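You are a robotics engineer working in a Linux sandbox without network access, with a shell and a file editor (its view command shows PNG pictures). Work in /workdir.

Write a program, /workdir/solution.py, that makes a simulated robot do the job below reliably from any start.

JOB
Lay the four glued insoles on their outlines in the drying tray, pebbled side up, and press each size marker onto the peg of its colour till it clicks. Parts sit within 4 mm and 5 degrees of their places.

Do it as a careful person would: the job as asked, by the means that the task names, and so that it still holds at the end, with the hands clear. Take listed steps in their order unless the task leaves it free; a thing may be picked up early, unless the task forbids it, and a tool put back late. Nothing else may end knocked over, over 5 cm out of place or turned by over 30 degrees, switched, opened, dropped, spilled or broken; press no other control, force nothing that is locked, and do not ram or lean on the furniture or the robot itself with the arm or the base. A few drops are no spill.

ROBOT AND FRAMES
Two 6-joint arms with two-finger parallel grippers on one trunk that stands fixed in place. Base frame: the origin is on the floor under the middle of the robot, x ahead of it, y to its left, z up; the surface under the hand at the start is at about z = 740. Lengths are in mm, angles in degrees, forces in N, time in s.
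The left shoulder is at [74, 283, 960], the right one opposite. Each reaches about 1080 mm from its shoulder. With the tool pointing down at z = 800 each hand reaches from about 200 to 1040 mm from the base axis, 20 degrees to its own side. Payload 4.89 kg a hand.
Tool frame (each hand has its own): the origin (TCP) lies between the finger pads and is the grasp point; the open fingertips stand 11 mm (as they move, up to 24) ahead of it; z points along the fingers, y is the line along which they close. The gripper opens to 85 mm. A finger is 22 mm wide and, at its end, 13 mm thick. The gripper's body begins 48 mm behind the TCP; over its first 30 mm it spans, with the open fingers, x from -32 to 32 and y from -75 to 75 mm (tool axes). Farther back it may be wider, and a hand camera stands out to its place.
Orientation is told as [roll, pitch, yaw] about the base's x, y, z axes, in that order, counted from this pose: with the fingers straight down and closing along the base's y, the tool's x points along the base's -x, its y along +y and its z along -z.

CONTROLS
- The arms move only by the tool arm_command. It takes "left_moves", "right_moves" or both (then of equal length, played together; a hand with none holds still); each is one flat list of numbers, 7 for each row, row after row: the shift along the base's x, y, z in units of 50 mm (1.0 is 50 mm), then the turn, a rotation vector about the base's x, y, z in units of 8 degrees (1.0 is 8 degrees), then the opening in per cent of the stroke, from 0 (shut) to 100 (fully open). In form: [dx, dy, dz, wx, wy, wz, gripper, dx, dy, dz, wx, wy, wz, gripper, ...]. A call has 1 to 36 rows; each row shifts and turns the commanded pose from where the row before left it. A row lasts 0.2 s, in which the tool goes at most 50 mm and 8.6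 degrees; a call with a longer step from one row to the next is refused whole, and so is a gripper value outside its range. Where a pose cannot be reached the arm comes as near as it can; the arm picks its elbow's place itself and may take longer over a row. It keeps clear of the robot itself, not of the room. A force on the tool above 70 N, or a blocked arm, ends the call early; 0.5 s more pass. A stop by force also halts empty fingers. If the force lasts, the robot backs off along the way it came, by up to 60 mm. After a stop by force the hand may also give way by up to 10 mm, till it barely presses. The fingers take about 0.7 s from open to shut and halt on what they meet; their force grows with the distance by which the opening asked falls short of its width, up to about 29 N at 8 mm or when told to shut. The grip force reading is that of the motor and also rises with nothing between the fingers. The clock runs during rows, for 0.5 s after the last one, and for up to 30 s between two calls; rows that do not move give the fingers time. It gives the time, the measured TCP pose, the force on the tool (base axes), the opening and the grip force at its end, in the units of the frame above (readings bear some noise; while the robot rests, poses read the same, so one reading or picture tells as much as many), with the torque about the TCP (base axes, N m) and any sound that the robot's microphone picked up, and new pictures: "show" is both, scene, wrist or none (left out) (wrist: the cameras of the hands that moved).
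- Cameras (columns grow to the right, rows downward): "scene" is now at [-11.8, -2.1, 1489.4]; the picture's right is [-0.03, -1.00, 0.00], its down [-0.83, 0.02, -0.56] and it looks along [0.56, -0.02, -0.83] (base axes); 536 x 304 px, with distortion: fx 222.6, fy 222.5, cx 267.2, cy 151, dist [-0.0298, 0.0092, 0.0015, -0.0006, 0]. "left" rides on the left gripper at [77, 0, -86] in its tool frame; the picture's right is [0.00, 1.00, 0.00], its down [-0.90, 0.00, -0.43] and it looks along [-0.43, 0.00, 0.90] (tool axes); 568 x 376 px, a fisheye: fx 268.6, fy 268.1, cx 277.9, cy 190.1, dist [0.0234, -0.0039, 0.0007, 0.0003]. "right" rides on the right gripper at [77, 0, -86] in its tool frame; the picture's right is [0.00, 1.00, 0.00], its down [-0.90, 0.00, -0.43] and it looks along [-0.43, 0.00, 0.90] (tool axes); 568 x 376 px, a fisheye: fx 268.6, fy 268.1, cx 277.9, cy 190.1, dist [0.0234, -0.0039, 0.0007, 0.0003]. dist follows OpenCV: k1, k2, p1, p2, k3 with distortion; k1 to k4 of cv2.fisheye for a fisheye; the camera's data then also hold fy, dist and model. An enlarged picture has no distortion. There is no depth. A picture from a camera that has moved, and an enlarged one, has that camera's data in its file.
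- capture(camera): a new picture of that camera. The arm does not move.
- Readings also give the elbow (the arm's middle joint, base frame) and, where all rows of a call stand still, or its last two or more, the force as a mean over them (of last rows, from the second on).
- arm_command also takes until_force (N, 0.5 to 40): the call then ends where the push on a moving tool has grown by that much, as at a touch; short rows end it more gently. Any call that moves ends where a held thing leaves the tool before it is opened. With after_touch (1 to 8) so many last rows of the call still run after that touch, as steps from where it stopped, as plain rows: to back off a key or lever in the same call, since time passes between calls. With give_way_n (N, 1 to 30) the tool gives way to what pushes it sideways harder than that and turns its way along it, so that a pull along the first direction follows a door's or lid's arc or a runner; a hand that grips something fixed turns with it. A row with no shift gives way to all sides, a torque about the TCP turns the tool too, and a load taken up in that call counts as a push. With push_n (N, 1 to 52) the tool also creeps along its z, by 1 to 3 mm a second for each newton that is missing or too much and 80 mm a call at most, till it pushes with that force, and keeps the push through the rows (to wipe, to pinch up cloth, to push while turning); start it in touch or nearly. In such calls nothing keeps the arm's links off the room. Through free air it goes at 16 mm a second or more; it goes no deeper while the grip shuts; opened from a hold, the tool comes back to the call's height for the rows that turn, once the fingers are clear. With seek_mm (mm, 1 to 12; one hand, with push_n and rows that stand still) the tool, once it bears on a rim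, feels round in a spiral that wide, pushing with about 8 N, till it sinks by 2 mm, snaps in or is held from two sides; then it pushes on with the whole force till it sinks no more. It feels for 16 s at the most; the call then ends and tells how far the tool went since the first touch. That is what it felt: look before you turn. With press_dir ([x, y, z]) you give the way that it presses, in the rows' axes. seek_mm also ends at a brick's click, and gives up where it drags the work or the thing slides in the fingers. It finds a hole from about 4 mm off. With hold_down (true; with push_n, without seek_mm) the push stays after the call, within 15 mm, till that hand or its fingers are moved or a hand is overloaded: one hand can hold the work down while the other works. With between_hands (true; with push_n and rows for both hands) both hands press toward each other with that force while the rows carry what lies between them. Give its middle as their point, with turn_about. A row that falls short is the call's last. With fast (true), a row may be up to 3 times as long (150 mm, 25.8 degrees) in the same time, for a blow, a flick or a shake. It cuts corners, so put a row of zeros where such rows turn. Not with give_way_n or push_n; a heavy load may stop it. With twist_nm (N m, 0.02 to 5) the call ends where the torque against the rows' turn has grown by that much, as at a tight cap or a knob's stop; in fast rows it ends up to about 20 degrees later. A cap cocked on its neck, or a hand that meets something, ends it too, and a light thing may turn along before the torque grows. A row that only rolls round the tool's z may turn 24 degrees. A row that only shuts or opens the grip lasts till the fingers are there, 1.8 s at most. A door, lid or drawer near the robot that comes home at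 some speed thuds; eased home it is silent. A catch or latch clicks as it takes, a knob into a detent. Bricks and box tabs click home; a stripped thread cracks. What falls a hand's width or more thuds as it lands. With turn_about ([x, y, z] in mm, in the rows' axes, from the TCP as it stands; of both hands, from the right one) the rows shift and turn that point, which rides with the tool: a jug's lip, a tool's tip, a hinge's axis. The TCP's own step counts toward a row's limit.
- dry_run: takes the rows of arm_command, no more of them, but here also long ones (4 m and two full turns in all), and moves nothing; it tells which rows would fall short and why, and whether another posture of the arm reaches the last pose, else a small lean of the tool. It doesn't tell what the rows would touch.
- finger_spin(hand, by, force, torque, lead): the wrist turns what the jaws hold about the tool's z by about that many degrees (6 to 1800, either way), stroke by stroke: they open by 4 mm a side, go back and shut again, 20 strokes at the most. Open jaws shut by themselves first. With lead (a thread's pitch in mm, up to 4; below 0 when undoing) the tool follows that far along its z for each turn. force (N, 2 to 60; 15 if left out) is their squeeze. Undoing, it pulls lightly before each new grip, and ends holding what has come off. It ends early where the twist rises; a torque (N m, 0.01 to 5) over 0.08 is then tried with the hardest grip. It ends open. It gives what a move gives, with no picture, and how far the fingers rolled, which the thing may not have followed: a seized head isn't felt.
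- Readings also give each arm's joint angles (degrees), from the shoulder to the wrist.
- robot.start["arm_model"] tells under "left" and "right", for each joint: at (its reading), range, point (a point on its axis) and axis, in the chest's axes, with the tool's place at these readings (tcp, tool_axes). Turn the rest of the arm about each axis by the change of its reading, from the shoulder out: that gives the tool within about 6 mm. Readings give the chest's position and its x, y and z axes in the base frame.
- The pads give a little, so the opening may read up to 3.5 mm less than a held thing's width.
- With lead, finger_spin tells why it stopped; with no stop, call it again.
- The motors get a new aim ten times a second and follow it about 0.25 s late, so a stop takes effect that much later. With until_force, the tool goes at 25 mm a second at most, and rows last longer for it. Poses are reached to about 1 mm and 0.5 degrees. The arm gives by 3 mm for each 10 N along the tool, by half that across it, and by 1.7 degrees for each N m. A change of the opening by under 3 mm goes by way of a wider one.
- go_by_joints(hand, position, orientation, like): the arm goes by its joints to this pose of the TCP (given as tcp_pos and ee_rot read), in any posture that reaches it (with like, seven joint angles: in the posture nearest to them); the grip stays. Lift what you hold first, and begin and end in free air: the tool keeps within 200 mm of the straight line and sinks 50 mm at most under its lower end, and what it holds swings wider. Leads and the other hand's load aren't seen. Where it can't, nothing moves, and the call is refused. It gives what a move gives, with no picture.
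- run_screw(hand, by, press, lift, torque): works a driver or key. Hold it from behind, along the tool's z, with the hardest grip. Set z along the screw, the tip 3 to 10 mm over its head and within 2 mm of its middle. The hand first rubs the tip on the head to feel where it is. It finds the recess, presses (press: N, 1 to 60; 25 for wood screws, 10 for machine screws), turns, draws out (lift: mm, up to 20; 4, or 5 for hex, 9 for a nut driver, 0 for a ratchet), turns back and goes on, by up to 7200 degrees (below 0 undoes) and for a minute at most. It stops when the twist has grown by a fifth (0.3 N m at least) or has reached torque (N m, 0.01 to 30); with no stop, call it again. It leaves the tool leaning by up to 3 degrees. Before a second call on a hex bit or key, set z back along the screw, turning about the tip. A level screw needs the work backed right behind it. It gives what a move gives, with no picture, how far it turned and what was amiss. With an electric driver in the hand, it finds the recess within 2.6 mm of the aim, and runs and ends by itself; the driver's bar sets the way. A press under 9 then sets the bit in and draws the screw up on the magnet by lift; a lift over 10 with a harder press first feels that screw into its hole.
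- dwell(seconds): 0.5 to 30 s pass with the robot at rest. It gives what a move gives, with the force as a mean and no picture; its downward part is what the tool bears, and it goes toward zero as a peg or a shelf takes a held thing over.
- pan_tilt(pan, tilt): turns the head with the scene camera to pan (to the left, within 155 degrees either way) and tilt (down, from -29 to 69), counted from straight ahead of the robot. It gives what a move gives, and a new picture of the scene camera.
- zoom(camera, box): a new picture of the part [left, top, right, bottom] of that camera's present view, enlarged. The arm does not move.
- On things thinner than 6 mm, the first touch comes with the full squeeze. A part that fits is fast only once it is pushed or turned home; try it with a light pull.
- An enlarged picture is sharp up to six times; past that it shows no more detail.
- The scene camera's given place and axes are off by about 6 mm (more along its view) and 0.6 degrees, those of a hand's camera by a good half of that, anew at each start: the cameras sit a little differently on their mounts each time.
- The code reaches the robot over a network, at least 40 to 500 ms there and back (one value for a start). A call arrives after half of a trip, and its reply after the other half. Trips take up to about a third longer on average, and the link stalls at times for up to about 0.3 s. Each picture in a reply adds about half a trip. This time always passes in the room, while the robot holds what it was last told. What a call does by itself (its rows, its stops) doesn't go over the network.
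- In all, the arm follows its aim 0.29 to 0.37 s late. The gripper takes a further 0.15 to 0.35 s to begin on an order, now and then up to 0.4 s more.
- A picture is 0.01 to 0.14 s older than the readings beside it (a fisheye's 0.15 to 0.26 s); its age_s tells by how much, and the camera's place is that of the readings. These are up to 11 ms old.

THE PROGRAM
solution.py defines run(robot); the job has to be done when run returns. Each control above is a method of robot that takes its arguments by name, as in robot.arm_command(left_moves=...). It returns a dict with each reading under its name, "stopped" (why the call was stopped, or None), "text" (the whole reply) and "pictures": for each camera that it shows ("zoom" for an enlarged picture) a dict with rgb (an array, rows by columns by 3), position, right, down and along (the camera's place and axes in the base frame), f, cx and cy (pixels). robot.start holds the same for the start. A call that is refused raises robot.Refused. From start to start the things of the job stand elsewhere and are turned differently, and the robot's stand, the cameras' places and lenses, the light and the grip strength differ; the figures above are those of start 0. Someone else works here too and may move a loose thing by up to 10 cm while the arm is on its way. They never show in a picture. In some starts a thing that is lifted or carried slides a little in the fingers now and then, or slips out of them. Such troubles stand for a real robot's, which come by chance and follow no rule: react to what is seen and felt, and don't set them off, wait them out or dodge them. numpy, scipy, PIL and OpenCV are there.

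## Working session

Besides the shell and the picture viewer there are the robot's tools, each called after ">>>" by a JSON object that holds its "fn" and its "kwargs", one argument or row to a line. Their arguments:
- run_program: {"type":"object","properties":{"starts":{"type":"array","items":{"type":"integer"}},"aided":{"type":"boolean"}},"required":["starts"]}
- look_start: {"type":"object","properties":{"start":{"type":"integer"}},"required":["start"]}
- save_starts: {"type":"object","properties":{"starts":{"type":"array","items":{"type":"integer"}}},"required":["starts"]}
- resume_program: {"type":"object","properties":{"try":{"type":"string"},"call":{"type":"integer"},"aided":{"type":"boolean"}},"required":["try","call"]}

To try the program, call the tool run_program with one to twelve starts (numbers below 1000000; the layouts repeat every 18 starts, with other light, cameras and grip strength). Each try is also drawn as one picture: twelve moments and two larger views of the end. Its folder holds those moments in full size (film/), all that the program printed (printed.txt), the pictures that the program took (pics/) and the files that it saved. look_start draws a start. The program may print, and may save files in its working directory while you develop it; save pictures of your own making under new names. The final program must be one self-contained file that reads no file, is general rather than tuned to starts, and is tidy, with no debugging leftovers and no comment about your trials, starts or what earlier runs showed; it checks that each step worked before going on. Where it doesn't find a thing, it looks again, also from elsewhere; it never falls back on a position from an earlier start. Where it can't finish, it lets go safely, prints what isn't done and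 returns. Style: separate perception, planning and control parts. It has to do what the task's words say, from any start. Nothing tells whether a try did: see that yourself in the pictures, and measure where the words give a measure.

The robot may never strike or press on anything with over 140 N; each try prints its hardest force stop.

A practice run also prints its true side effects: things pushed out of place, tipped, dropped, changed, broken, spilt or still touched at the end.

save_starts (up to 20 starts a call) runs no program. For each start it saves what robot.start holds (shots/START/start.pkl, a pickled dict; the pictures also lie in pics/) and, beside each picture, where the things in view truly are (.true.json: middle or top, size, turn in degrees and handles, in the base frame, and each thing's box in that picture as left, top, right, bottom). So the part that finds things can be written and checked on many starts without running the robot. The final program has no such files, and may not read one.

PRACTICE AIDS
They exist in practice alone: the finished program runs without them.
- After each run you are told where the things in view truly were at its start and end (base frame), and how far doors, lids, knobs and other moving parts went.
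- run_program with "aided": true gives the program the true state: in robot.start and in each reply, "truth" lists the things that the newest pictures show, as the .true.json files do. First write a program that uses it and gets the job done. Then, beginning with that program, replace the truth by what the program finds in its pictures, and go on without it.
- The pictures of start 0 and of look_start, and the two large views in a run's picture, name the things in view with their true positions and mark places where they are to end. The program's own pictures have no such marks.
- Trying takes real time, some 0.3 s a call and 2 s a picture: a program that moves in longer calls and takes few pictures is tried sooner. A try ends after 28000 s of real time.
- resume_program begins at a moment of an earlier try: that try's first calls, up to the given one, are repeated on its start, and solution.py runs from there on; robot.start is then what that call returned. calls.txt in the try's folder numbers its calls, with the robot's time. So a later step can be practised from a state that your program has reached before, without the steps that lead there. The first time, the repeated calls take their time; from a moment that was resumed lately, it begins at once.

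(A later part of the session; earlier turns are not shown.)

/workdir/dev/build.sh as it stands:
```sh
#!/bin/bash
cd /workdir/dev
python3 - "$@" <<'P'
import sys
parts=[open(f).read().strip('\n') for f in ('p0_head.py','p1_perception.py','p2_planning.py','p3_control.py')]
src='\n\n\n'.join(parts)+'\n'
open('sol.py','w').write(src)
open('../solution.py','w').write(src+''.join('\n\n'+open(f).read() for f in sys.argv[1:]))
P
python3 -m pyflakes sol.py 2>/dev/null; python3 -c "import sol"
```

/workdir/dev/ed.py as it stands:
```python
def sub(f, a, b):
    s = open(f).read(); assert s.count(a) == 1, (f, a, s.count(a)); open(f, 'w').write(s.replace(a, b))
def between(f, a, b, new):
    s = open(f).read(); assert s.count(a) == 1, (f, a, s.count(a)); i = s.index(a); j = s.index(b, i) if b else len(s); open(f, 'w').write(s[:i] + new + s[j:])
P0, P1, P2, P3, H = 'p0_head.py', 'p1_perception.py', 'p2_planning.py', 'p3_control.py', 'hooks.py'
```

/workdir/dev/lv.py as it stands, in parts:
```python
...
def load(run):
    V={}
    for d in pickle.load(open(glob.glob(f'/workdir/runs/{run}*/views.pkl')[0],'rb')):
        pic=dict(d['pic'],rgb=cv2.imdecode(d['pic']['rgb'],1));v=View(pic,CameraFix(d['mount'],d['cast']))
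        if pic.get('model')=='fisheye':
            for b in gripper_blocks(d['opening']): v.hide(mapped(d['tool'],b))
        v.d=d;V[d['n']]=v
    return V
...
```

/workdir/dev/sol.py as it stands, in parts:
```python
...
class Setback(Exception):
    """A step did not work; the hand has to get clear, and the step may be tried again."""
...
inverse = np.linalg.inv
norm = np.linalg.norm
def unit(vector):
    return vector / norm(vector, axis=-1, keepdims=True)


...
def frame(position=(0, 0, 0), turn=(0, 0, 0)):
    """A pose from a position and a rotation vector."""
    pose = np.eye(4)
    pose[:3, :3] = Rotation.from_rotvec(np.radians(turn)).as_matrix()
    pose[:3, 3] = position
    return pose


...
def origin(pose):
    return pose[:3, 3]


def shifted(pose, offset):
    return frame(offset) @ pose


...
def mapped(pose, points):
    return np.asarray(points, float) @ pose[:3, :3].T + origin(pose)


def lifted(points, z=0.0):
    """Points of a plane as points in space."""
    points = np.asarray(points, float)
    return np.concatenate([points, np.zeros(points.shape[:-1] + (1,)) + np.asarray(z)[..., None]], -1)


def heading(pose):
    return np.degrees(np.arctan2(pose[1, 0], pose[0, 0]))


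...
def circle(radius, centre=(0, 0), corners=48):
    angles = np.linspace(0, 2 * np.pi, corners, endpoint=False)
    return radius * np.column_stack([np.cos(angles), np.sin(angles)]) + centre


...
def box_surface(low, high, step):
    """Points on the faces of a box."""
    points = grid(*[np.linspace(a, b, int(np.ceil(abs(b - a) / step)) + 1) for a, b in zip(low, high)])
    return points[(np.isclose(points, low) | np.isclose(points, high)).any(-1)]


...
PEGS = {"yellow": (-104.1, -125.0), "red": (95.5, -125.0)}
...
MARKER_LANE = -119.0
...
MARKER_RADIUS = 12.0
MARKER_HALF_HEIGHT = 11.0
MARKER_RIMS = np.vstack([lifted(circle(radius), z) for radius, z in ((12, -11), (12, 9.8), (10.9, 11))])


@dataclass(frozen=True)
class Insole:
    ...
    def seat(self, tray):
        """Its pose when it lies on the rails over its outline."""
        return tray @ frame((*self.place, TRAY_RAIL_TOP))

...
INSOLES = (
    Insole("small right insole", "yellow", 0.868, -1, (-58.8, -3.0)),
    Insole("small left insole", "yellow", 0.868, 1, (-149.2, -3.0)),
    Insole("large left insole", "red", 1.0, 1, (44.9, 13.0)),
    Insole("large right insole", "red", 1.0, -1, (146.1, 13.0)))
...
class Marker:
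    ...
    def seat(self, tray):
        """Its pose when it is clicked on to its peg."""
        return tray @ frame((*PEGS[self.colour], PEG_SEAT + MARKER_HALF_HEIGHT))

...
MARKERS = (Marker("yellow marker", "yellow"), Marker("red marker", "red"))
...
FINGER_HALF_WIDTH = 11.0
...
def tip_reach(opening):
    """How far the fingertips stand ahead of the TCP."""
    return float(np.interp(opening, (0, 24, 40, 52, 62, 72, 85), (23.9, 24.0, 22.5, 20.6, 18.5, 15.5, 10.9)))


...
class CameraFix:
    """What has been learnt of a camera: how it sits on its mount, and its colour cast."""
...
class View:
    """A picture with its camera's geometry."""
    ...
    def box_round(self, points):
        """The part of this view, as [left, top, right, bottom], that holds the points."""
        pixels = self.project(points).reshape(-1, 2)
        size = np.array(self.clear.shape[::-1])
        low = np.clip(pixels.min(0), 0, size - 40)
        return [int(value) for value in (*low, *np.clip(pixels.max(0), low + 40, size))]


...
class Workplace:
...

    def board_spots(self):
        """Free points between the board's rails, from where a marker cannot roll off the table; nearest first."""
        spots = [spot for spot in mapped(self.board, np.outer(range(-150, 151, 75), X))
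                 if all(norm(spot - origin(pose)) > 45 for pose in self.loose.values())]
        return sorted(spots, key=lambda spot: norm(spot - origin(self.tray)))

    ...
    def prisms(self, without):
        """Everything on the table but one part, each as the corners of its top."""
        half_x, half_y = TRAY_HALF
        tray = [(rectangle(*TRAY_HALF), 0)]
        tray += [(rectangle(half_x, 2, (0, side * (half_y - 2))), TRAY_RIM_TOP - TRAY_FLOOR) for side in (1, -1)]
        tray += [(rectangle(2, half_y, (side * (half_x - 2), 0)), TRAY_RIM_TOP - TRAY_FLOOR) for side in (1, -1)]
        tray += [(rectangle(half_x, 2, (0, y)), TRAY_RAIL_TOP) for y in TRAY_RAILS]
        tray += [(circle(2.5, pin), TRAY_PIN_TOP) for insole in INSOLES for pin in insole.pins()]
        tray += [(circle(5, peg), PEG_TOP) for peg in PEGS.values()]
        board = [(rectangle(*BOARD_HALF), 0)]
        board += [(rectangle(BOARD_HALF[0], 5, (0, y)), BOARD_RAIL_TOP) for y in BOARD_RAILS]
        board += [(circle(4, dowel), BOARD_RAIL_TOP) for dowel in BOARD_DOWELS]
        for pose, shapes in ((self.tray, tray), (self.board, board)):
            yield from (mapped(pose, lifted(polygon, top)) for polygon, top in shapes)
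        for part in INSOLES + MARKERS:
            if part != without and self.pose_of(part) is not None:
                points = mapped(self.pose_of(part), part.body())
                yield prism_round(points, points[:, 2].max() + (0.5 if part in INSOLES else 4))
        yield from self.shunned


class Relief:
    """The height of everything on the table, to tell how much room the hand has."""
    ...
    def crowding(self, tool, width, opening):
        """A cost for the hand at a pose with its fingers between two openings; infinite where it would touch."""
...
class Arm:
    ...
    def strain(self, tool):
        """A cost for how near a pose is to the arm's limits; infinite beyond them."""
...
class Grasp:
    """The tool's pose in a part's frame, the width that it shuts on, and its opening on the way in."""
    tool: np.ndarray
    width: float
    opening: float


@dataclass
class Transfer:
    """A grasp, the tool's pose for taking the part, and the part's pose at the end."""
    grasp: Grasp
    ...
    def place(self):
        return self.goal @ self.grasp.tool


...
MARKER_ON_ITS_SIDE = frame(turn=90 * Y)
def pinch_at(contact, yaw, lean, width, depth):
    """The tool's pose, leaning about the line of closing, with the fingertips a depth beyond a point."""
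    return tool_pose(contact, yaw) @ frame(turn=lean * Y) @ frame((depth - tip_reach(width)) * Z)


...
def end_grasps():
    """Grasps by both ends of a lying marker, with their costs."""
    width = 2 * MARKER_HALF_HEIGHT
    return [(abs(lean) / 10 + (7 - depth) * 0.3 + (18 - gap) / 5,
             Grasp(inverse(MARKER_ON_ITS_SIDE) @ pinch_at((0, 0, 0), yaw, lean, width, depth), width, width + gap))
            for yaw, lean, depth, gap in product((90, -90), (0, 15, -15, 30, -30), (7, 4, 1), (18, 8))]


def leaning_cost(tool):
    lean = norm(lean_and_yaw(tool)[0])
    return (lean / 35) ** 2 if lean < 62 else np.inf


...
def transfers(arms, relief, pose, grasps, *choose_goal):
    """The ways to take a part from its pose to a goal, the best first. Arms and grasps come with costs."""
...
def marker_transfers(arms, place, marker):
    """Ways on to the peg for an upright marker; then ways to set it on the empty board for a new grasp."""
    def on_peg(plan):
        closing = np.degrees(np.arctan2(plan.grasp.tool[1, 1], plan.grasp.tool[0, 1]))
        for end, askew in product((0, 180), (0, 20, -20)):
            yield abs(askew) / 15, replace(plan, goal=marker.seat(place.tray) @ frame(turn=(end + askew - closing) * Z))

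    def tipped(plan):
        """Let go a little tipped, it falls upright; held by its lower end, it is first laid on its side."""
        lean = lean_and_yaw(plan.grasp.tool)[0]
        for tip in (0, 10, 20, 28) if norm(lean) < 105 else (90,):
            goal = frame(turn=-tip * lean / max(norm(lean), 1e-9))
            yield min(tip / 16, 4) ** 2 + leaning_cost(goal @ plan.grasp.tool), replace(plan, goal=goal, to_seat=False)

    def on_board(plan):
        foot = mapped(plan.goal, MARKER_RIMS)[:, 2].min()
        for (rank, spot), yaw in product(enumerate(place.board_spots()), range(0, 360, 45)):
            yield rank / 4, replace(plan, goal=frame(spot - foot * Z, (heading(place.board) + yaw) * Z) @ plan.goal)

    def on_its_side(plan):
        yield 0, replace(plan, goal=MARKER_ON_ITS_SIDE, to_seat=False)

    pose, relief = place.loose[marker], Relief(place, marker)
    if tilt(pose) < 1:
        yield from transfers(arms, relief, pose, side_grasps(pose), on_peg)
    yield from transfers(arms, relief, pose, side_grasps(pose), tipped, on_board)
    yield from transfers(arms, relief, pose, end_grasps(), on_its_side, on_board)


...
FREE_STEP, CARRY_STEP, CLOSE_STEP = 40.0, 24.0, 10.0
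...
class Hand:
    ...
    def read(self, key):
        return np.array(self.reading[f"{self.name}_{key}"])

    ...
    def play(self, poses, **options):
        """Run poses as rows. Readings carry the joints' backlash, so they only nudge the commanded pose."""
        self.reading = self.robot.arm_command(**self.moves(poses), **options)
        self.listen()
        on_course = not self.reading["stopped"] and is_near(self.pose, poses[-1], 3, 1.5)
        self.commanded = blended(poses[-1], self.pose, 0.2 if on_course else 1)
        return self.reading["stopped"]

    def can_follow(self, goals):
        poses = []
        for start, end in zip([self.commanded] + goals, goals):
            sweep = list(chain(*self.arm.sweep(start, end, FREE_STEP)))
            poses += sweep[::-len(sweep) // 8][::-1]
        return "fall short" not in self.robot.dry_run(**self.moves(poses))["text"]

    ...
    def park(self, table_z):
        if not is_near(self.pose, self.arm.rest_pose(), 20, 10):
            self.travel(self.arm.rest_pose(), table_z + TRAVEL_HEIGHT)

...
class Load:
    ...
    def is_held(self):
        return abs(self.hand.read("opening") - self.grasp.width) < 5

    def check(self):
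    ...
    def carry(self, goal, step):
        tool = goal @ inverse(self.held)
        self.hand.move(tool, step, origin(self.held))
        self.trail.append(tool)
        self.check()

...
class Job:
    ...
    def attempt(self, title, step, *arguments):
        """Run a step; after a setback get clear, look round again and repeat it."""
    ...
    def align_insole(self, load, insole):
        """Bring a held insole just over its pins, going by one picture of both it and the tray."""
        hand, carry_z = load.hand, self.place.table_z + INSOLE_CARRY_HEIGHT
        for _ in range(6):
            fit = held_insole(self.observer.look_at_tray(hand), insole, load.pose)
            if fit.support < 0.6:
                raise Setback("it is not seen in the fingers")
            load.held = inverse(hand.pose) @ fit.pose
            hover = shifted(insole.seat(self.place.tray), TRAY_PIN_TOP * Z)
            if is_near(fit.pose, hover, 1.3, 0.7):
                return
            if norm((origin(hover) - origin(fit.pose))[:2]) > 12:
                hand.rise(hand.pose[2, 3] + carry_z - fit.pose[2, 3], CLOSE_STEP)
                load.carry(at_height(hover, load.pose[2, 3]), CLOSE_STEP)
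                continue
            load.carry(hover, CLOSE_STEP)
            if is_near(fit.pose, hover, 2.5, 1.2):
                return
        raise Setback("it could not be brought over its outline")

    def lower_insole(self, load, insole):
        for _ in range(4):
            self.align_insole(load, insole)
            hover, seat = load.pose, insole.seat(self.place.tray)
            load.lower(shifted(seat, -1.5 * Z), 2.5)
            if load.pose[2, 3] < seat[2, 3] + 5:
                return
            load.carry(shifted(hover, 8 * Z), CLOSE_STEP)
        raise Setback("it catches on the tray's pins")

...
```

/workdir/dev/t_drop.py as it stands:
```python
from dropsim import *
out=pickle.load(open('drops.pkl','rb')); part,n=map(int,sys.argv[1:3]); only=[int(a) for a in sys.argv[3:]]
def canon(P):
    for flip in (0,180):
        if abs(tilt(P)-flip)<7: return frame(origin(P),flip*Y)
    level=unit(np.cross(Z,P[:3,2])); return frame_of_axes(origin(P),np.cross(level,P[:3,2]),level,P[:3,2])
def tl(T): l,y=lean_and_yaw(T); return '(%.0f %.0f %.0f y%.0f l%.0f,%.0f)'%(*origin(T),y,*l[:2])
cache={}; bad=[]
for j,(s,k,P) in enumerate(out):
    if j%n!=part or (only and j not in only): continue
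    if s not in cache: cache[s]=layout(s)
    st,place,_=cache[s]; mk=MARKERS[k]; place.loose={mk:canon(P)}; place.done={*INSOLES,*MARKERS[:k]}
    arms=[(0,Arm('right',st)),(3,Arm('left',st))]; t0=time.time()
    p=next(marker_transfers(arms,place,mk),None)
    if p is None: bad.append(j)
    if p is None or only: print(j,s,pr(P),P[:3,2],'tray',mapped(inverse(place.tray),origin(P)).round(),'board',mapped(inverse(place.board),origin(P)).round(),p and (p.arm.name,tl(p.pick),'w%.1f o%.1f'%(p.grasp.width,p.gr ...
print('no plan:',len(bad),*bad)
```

```bash
cd /workdir/dev; cat > e_now.py <<'E'
from ed import *
sub(P0,'''MARKER_RIMS = np.vstack([lifted(circle(radius), z) for radius, z in ((12, -11), (12, 9.8), (10.9, 11))])
''','''MARKER_RIMS = np.vstack([lifted(circle(radius), z) for radius, z in ((12, -11), (12, 9.8), (10.9, 11))])
MARKER_SKIN = np.vstack([lifted(circle(12), z) for z in np.linspace(-11, 9.8, 12)]
                        + [lifted(circle(radius), z) for radius in np.linspace(1, 10.9, 6) for z in (-11, 11)])
''')
sub(P2,'''    """The tool's pose in a part's frame, the width that it shuts on, and its opening on the way in."""
    tool: np.ndarray
    width: float
    opening: float
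''','''    """The tool's pose in a part's frame, the width that it shuts on, and its opening on the way in.

    Play is how much narrower the part may come to sit between the pads.
    """
    tool: np.ndarray
    width: float
    opening: float
    play: float = 5.0
''')
sub(P2,'''def leaning_cost(tool):''','''def rescue_grasps(pose):
    """Grasps from any side and off the middle, with their costs, for a marker that has fallen among other things."""
    grasps = []
    for yaw, lean, depth, offset in product(range(0, 360, 15), (0, 15, -15), (7, 4, 2, 0, -3), (0, 4, -4, 8, -8)):
        tool = inverse(pose) @ pinch_at(origin(pose), yaw, lean, 2 * MARKER_RADIUS, depth) @ frame(offset * X)
        x, y, z = mapped(inverse(tool), MARKER_SKIN).T
        on_pads = y[(np.abs(x) < FINGER_HALF_WIDTH - 2) & (z < tip_reach(2 * MARKER_RADIUS) - 2)]
        width = np.ptp(on_pads)
        missed = np.ptp(y) - width
        cost = 3 * missed + (7 - depth) * 0.3 + abs(offset) / 4 + abs(lean) / 15 + (width - 22) / 8
        for gap in (14, 8, 5) if missed < 1.5 else ():
            grasps.append((cost + (14 - gap) / 4, Grasp(tool, width, np.ptp(y) + gap, width - 18)))
    return grasps


def leaning_cost(tool):''')
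sub(P2,'''    def on_its_side(plan):
        yield 0, replace(plan, goal=MARKER_ON_ITS_SIDE, to_seat=False)
''','''    def turned_to(goal):
        return lambda plan: [(0, replace(plan, goal=goal, to_seat=False))]
''')
sub(P2,'''end_grasps(), on_its_side, on_board)
''','''end_grasps(), turned_to(MARKER_ON_ITS_SIDE), on_board)
    yield from transfers(arms, relief, pose, rescue_grasps(pose), turned_to(shifted(pose, -origin(pose))), on_board)
''')
sub(P3,'''        return abs(self.hand.read("opening") - self.grasp.width) < 5
''','''        return -self.grasp.play < self.hand.read("opening") - self.grasp.width < 5
''')
sub(P3,'''        for _ in range(4):
            if marker not in place.done:''','''        for _ in range(6):
            if marker not in place.done:''')
E
python3 e_now.py; ./build.sh; export OMP_NUM_THREADS=1 OPENBLAS_NUM_THREADS=1; (timeout 560 python3 t_drop.py 0 2 > d0.txt & timeout 560 python3 t_drop.py 1 2 > d1.txt; wait); cat d0.txt d1.txt | cut -c1-170
```

```text
no plan: 0
25 0 (407.3 -64.0 758.0 | 81.2 t90.0) [-0.99  0.15  0.  ] tray [-135. -128.   12.] board [ 299. -108.   10.] None 5.4
39 1 (449.3 -229.0 758.0 | 3.7 t90.0) [ 0.06 -1.   -0.  ] tray [ -76. -125.   12.] board [ 364. -116.   10.] None 5.6
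65 2 (471.8 -269.7 758.0 | -32.4 t90.0) [-0.54 -0.84 -0.  ] tray [ -74. -115.   12.] board [355. -93.  10.] None 6.5
77 2 (469.6 -206.8 757.0 | 35.8 t0.0) [-0.  0.  1.] tray [-137. -117.   11.] board [292. -95.   9.] None 11.7
135 4 (290.1 -124.1 758.0 | -9.4 t90.0) [-0.16 -0.99 -0.  ] tray [-134. -122.   12.] board [ 309. -125.   10.] None 5.0
145 4 (324.1 -146.4 762.1 | -48.9 t56.0) [0.74 0.37 0.56] tray [-112.  -88.   16.] board [331. -91.  14.] None 5.1
151 5 (417.6 -111.6 758.0 | 23.3 t90.0) [-0.4   0.92 -0.  ] tray [-144. -119.   12.] board [ 297. -147.   10.] None 6.3
199 6 (471.5 -189.9 758.0 | 77.4 t90.0) [-0.98  0.22  0.  ] tray [ -67. -121.   12.] board [375. -94.  10.] None 5.0
207 6 (468.6 -128.1 758.0 | -50.9 t90.1) [-0.78 -0.63 -0.  ] tray [-129. -123.   12.] board [313. -96.  10.] None 6.2
211 7 (368.7 -131.8 759.0 | -52.5 t84.3) [-0.74 -0.67  0.1 ] tray [-126. -127.   13.] board [ 314. -157.   11.] None 5.0
239 7 (379.2 -174.4 758.0 | 134.0 t90.0) [-0.72 -0.69 -0.  ] tray [ -83. -118.   12.] board [ 357. -147.   10.] None 5.9
265 8 (405.8 -232.6 760.5 | -49.8 t20.5) [-0.35  0.01  0.94] tray [ -80. -116.   15.] board [ 353. -138.   13.] None 4.2
281 9 (491.3 -268.0 757.0 | 1.5 t0.0) [-0. -0.  1.] tray [ -78. -126.   11.] board [ 353. -124.    9.] None 8.9
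305 10 (421.8 -245.0 758.0 | 167.9 t90.0) [-0.21 -0.98  0.  ] tray [-110.  -93.   12.] board [ 324. -125.   10.] None 4.3
315 10 (394.2 -270.7 758.0 | -63.7 t90.0) [ 0.9   0.44 -0.  ] tray [ -84. -121.   12.] board [ 349. -153.   10.] None 6.4
345 11 (396.5 -73.6 758.0 | -5.5 t90.0) [-0.1 -1.  -0. ] tray [-131. -119.   12.] board [ 309. -119.   10.] None 5.5
385 12 (471.4 -178.2 758.0 | 100.5 t90.0) [-0.98 -0.18 -0.  ] tray [ -68. -124.   12.] board [363. -94.  10.] None 5.7
391 13 (447.0 -123.3 758.0 | 85.0 t90.0) [-1.    0.09 -0.  ] tray [-132. -118.   12.] board [ 308. -118.   10.] None 5.1
405 13 (447.1 -173.7 758.0 | -0.0 t90.0) [ 0.  1. -0.] tray [ -81. -118.   12.] board [ 359. -118.   10.] None 5.9
471 15 (850.2 -46.2 752.0 | -178.6 t90.0) [ 0.02 -1.   -0.  ] tray [ 301. -276.    6.] board [151. 268.   4.] None 3.9
477 15 (752.5 -119.5 752.0 | 173.0 t90.0) [ 0.12  0.99 -0.  ] tray [ 228. -179.    6.] board [222. 169.   4.] None 5.1
491 16 (313.5 -433.7 758.0 | -67.7 t90.0) [-0.93 -0.38 -0.  ] tray [  75. -127.   12.] board [ 519. -102.   10.] None 5.8
499 16 (301.4 -230.3 758.0 | -0.5 t90.0) [ 0.01  1.   -0.  ] tray [-129. -128.   12.] board [ 315. -114.   10.] None 4.1
509 16 (303.1 -229.0 758.0 | -55.8 t90.0) [-0.83 -0.56 -0.  ] tray [-130. -126.   12.] board [ 314. -112.   10.] None 2.7
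no plan: 24 25 39 65 77 135 145 151 199 207 211 239 265 281 305 315 345 385 391 405 471 477 491 499 509
```

```bash
cd /workdir; ls -t pics | head -40 | tr '\n' ' '; ls runs | head -12 | tr '\n' ' '; find runs -name '*zoom*.png' | head
```

```text
a.png b.png all1.png all0.png 002_start1 003_start0 004_start0 005_start0 006_start0 006_start1 006_start8 008_start0 009_start0 009_start1 010_start1 011_start12 runs/020_start110/pics/366_zoom.png
runs/020_start110/pics/252_zoom.png
runs/020_start110/pics/212_zoom.png
runs/020_start110/pics/190_zoom.png
runs/020_start110/pics/203_zoom.png
runs/020_start110/pics/337_zoom.png
runs/020_start110/pics/308_zoom.png
runs/020_start110/pics/271_zoom.png
runs/020_start110/pics/370_zoom.png
runs/020_start110/pics/317_zoom.png
```

```bash
cd /workdir/dev; cat > leaf.py <<'E'
def run(robot):
    job = Job(robot)
    for h in job.hands: h.park(740)
    v = View(robot.pan_tilt(pan=0, tilt=38)["pictures"]["scene"], CameraFix())
    for y in (85, -65):
        p = robot.zoom(camera="scene", box=v.box_round(box_surface((800, y - 85, 745), (870, y + 85, 1000), 100)))["pictures"]["zoom"]
        cv2.imwrite(f"leaf{y}.png", p["rgb"][..., ::-1])
    p = robot.zoom(camera="scene", box=v.box_round(box_surface((810, -160, 745), (860, 180, 1000), 100)))["pictures"]["zoom"]
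    cv2.imwrite("leaf.png", p["rgb"][..., ::-1])
E
./build.sh leaf.py
```

```text
(no output)
```

>>> {"fn": "run_program", "kwargs": {
  "starts": [0],
  "aided": true
}}

```text
start 0: the program ran to its end; ended at 15 s after 6 calls; force stops 0; side effects: none; picture: runs/022_start0/film.png
truly, at the start (base frame, mm): drying tray middle [538.0, -197.0, 753.0], turned -89.0 degrees; small left insole middle [527.0, 284.0, 764.0], turned -92.0 degrees; small right insole middle [535.0, 80.0, 764.0], turned -91.0 degrees; large left insole middle [531.0, 182.0, 764.0], turned -88.0 degrees; large right insole middle [531.0, 390.0, 764.0], turned -89.0 degrees; size marker middle [339.0, 93.0, 751.0], turned -127.0 degrees; size marker middle [382.0, 275.0, 759.0], turned 70.0 degrees; sample label middle [683.0, 605.0, 815.0], turned -90.0 degrees; insole board middle [515.0, 235.0, 750.0], turned -90.0 degrees; label feeder middle [721.0, 604.0, 777.0], turned -90.0 degrees; drying tray leaflet middle [835.0, 9.0, 873.0], turned -83.0 degrees; orange-banded insole pair middle [582.0, 619.0, 749.0], turned -178.0 degrees; green-banded insole pair middle [488.0, 620.0, 749.0], turned 178.0 degrees
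truly, at the end (base frame, mm): drying tray middle [538.0, -197.0, 753.0], turned -89.0 degrees; small left insole middle [527.0, 284.0, 764.0], turned -92.0 degrees; small right insole middle [535.0, 80.0, 764.0], turned -91.0 degrees; large left insole middle [531.0, 182.0, 764.0], turned -88.0 degrees; large right insole middle [531.0, 390.0, 764.0], turned -89.0 degrees; size marker middle [339.0, 93.0, 751.0], turned -127.0 degrees; size marker middle [382.0, 275.0, 759.0], turned 70.0 degrees; yellow-banded insole pair middle [394.0, 619.0, 749.0], turned -177.0 degrees; green-banded insole pair middle [488.0, 620.0, 749.0], turned 178.0 degrees; yellow duster middle [500.0, -574.0, 754.0]; orange-banded insole pair middle [582.0, 619.0, 749.0], turned -178.0 degrees; sample label middle [683.0, 605.0, 815.0], turned -90.0 degrees; sample box right inner wall middle [490.0, 803.0, 741.0], turned to 0.0 degrees (shut 90.0, open 0.0); green buffing cloth middle [665.0, -582.0, 762.0]; try-on sock middle [549.0, -805.0, 743.0]; sample box right wall top middle [490.0, 842.0, 741.0], turned to 0.0 degrees (shut 90.0, open 0.0)
truly, parts that move: sample box right inner wall turns from 90 (shut) to 0 (open) degrees: 0 at the start, 0 to 0 on the way, 0 at the end; sample box right wall top turns from 90 (shut) to 0 (open) degrees: 0 at the start, 0 to 0 on the way, 0 at the end
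```

View /workdir/runs/022_start0/leaf.png

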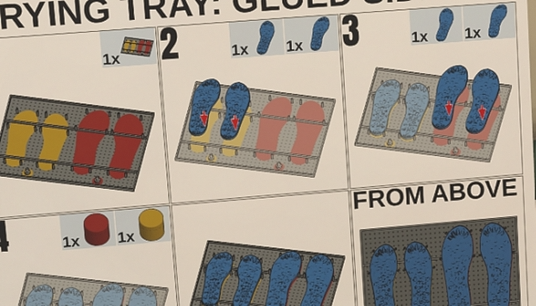

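```bash
cd /workdir/dev; cat > e_now.py <<'E'
from ed import *
sub(P2,'''    def board_spots(self):''','''    def work_order(self):
        """The insoles, then the markers: first the one for the farther peg, so that neither passes over the other."""
        return [*INSOLES, *sorted(MARKERS, key=lambda marker: -norm(origin(marker.seat(self.tray) - self.board)))]

    def board_spots(self):''')
sub(P3,'''            for part in INSOLES + MARKERS:
                if part not in self.place.done:
                    self.attempt(part.name''','''            for part in self.place.work_order():
                if part not in self.place.done:
                    self.attempt(part.name''')
sub('t_drop.py','place.done={*INSOLES,*MARKERS[:k]}','o=place.work_order(); place.done=set(o[:o.index(mk)])')
E
python3 e_now.py; cat > drop.py <<'E'
# ---- drop markers on purpose ----
ATTEMPTS = 16
_rng = np.random.default_rng(); _drops = Counter(); _press = Job.press_on_peg
def _press2(self, load, marker, spin):
    if _drops[marker] >= 3: return _press(self, load, marker, spin)
    _drops[marker] += 1; place, hand = self.place, load.hand
    side = np.sign(mapped(inverse(place.tray), origin(place.board))[0]); px = PEGS[marker.colour][0]
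    x = _rng.choice([px + _rng.normal(0, 20), _rng.uniform(0, 1) * (side * 240 - px) + px, side * _rng.uniform(190, 240)], p=[.4, .4, .2])
    p = mapped(place.tray, (x, MARKER_LANE + _rng.normal(0, 5), 0)); p[2] = 797
    load.carry(frame(p) @ shifted(load.pose, -origin(load.pose)), CARRY_STEP)
    for _ in range(20):
        turn = _rng.uniform(10, 42) * unit(lifted(_rng.normal(size=2)))
        goal = frame(p, turn) @ shifted(load.pose, -origin(load.pose)); tool = goal @ inverse(load.held)
        if np.isfinite(hand.arm.strain(tool) + Relief(place, marker).crowding(tool, 24, 44)) and hand.can_follow([tool]): load.carry(goal, CARRY_STEP); break
    hand.asked_opening = 44; hand.play([shifted(hand.commanded, k * lifted(mapped(frame(turn=heading(place.tray) * Z), -side * 10 * X)[:2])) for k in (0, 1, 2, 3, 3)])
    raise Setback("DROPPED at %.0f" % x)
Job.press_on_peg = _press2
E
./build.sh; export OMP_NUM_THREADS=1 OPENBLAS_NUM_THREADS=1; A="25 39 65 77 135 145 151 199 207 211 239 265 281 305 315 345 385 391 405 471 477 491 499 509"; python3 t_drop.py 1 2 $A | cut -c1-200;  ./build.sh hooks.py drop.py
```

```text
25 0 (407.3 -64.0 758.0 | 81.2 t90.0) [-0.99  0.15  0.  ] tray [-135. -128.   12.] board [ 299. -108.   10.] ('right', '(400 -62 778 y-15 l-0,-0)', 'w25.1 o40.1', '-3.9') 3.8
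39 1 (449.3 -229.0 758.0 | 3.7 t90.0) [ 0.06 -1.   -0.  ] tray [ -76. -125.   12.] board [ 364. -116.   10.] ('right', '(449 -229 778 y-45 l-0,-0)', 'w31.8 o45.8', '-3.3') 3.9
65 2 (471.8 -269.7 758.0 | -32.4 t90.0) [-0.54 -0.84 -0.  ] tray [ -74. -115.   12.] board [355. -93.  10.] ('right', '(468 -268 778 y-30 l-0,-0)', 'w22.7 o37.0', '-4.0') 4.6
77 2 (469.6 -206.8 757.0 | 35.8 t0.0) [-0.  0.  1.] tray [-137. -117.   11.] board [292. -95.   9.] ('right', '(466 -209 777 y30 l0,-0)', 'w24.0 o38.0', '-4.0') 10.4
135 4 (290.1 -124.1 758.0 | -9.4 t90.0) [-0.16 -0.99 -0.  ] tray [-134. -122.   12.] board [ 309. -125.   10.] ('right', '(290 -124 775 y30 l0,-0)', 'w31.5 o45.5', '-6.3') 3.2
145 4 (324.1 -146.4 762.1 | -48.9 t56.0) [0.74 0.37 0.56] tray [-112.  -88.   16.] board [331. -91.  14.] ('right', '(324 -144 785 y90 l15,-0)', 'w31.6 o36.6', '0.8') 4.6
151 5 (417.6 -111.6 758.0 | 23.3 t90.0) [-0.4   0.92 -0.  ] tray [-144. -119.   12.] board [ 297. -147.   10.] ('right', '(418 -112 775 y15 l0,-0)', 'w24.9 o33.1', '-6.9') 2.5
199 6 (471.5 -189.9 758.0 | 77.4 t90.0) [-0.98  0.22  0.  ] tray [ -67. -121.   12.] board [375. -94.  10.] ('right', '(471 -190 775 y0 l-0,-0)', 'w28.0 o33.0', '-6.6') 4.1
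207 6 (468.6 -128.1 758.0 | -50.9 t90.1) [-0.78 -0.63 -0.  ] tray [-129. -123.   12.] board [313. -96.  10.] ('right', '(469 -128 778 y45 l0,-0)', 'w25.8 o40.0', '-3.8') 4.1
211 7 (368.7 -131.8 759.0 | -52.5 t84.3) [-0.74 -0.67  0.1 ] tray [-126. -127.   13.] board [ 314. -157.   11.] ('right', '(369 -132 776 y60 l0,-0)', 'w29.1 o43.1', '-6.5') 3.4
239 7 (379.2 -174.4 758.0 | 134.0 t90.0) [-0.72 -0.69 -0.  ] tray [ -83. -118.   12.] board [ 357. -147.   10.] ('right', '(379 -174 778 y-46 l0,-0)', 'w22.0 o40.0', '-4.0') 1.1
265 8 (405.8 -232.6 760.5 | -49.8 t20.5) [-0.35  0.01  0.94] tray [ -80. -116.   15.] board [ 353. -138.   13.] ('right', '(406 -233 778 y-30 l-0,-0)', 'w26.5 o41.1', '-6.8') 2.6
281 9 (491.3 -268.0 757.0 | 1.5 t0.0) [-0. -0.  1.] tray [ -78. -126.   11.] board [ 353. -124.    9.] ('right', '(491 -268 777 y-45 l-0,-0)', 'w24.0 o42.0', '-4.0') 2.4
305 10 (421.8 -245.0 758.0 | 167.9 t90.0) [-0.21 -0.98  0.  ] tray [-110.  -93.   12.] board [ 324. -125.   10.] None 5.7
315 10 (394.2 -270.7 758.0 | -63.7 t90.0) [ 0.9   0.44 -0.  ] tray [ -84. -121.   12.] board [ 349. -153.   10.] ('right', '(401 -275 775 y-30 l-0,-0)', 'w29.5 o45.0', '-6.5') 4.0
345 11 (396.5 -73.6 758.0 | -5.5 t90.0) [-0.1 -1.  -0. ] tray [-131. -119.   12.] board [ 309. -119.   10.] ('right', '(396 -74 778 y30 l0,-0)', 'w31.2 o45.2', '-3.3') 4.4
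385 12 (471.4 -178.2 758.0 | 100.5 t90.0) [-0.98 -0.18 -0.  ] tray [ -68. -124.   12.] board [363. -94.  10.] ('right', '(459 -180 773 y10 l7,-39)', 'w24.0 o32.0', '-3.8') 0.9
391 13 (447.0 -123.3 758.0 | 85.0 t90.0) [-1.    0.09 -0.  ] tray [-132. -118.   12.] board [ 308. -118.   10.] ('right', '(447 -123 775 y30 l0,-0)', 'w31.6 o45.6', '-6.3') 3.6
405 13 (447.1 -173.7 758.0 | -0.0 t90.0) [ 0.  1. -0.] tray [ -81. -118.   12.] board [ 359. -118.   10.] ('right', '(451 -176 778 y-30 l-0,-0)', 'w30.5 o44.5', '-3.4') 2.7
471 15 (850.2 -46.2 752.0 | -178.6 t90.0) [ 0.02 -1.   -0.  ] tray [ 301. -276.    6.] board [151. 268.   4.] None 5.5
477 15 (752.5 -119.5 752.0 | 173.0 t90.0) [ 0.12  0.99 -0.  ] tray [ 228. -179.    6.] board [222. 169.   4.] None 5.8
491 16 (313.5 -433.7 758.0 | -67.7 t90.0) [-0.93 -0.38 -0.  ] tray [  75. -127.   12.] board [ 519. -102.   10.] None 5.8
499 16 (301.4 -230.3 758.0 | -0.5 t90.0) [ 0.01  1.   -0.  ] tray [-129. -128.   12.] board [ 315. -114.   10.] ('right', '(301 -230 778 y60 l0,-0)', 'w31.1 o45.1', '-3.3') 4.5
509 16 (303.1 -229.0 758.0 | -55.8 t90.0) [-0.83 -0.56 -0.  ] tray [-130. -126.   12.] board [ 314. -112.   10.] ('right', '(306 -226 778 y45 l0,-0)', 'w26.8 o41.5', '-3.7') 4.7
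no plan: 4 305 471 477 491
```

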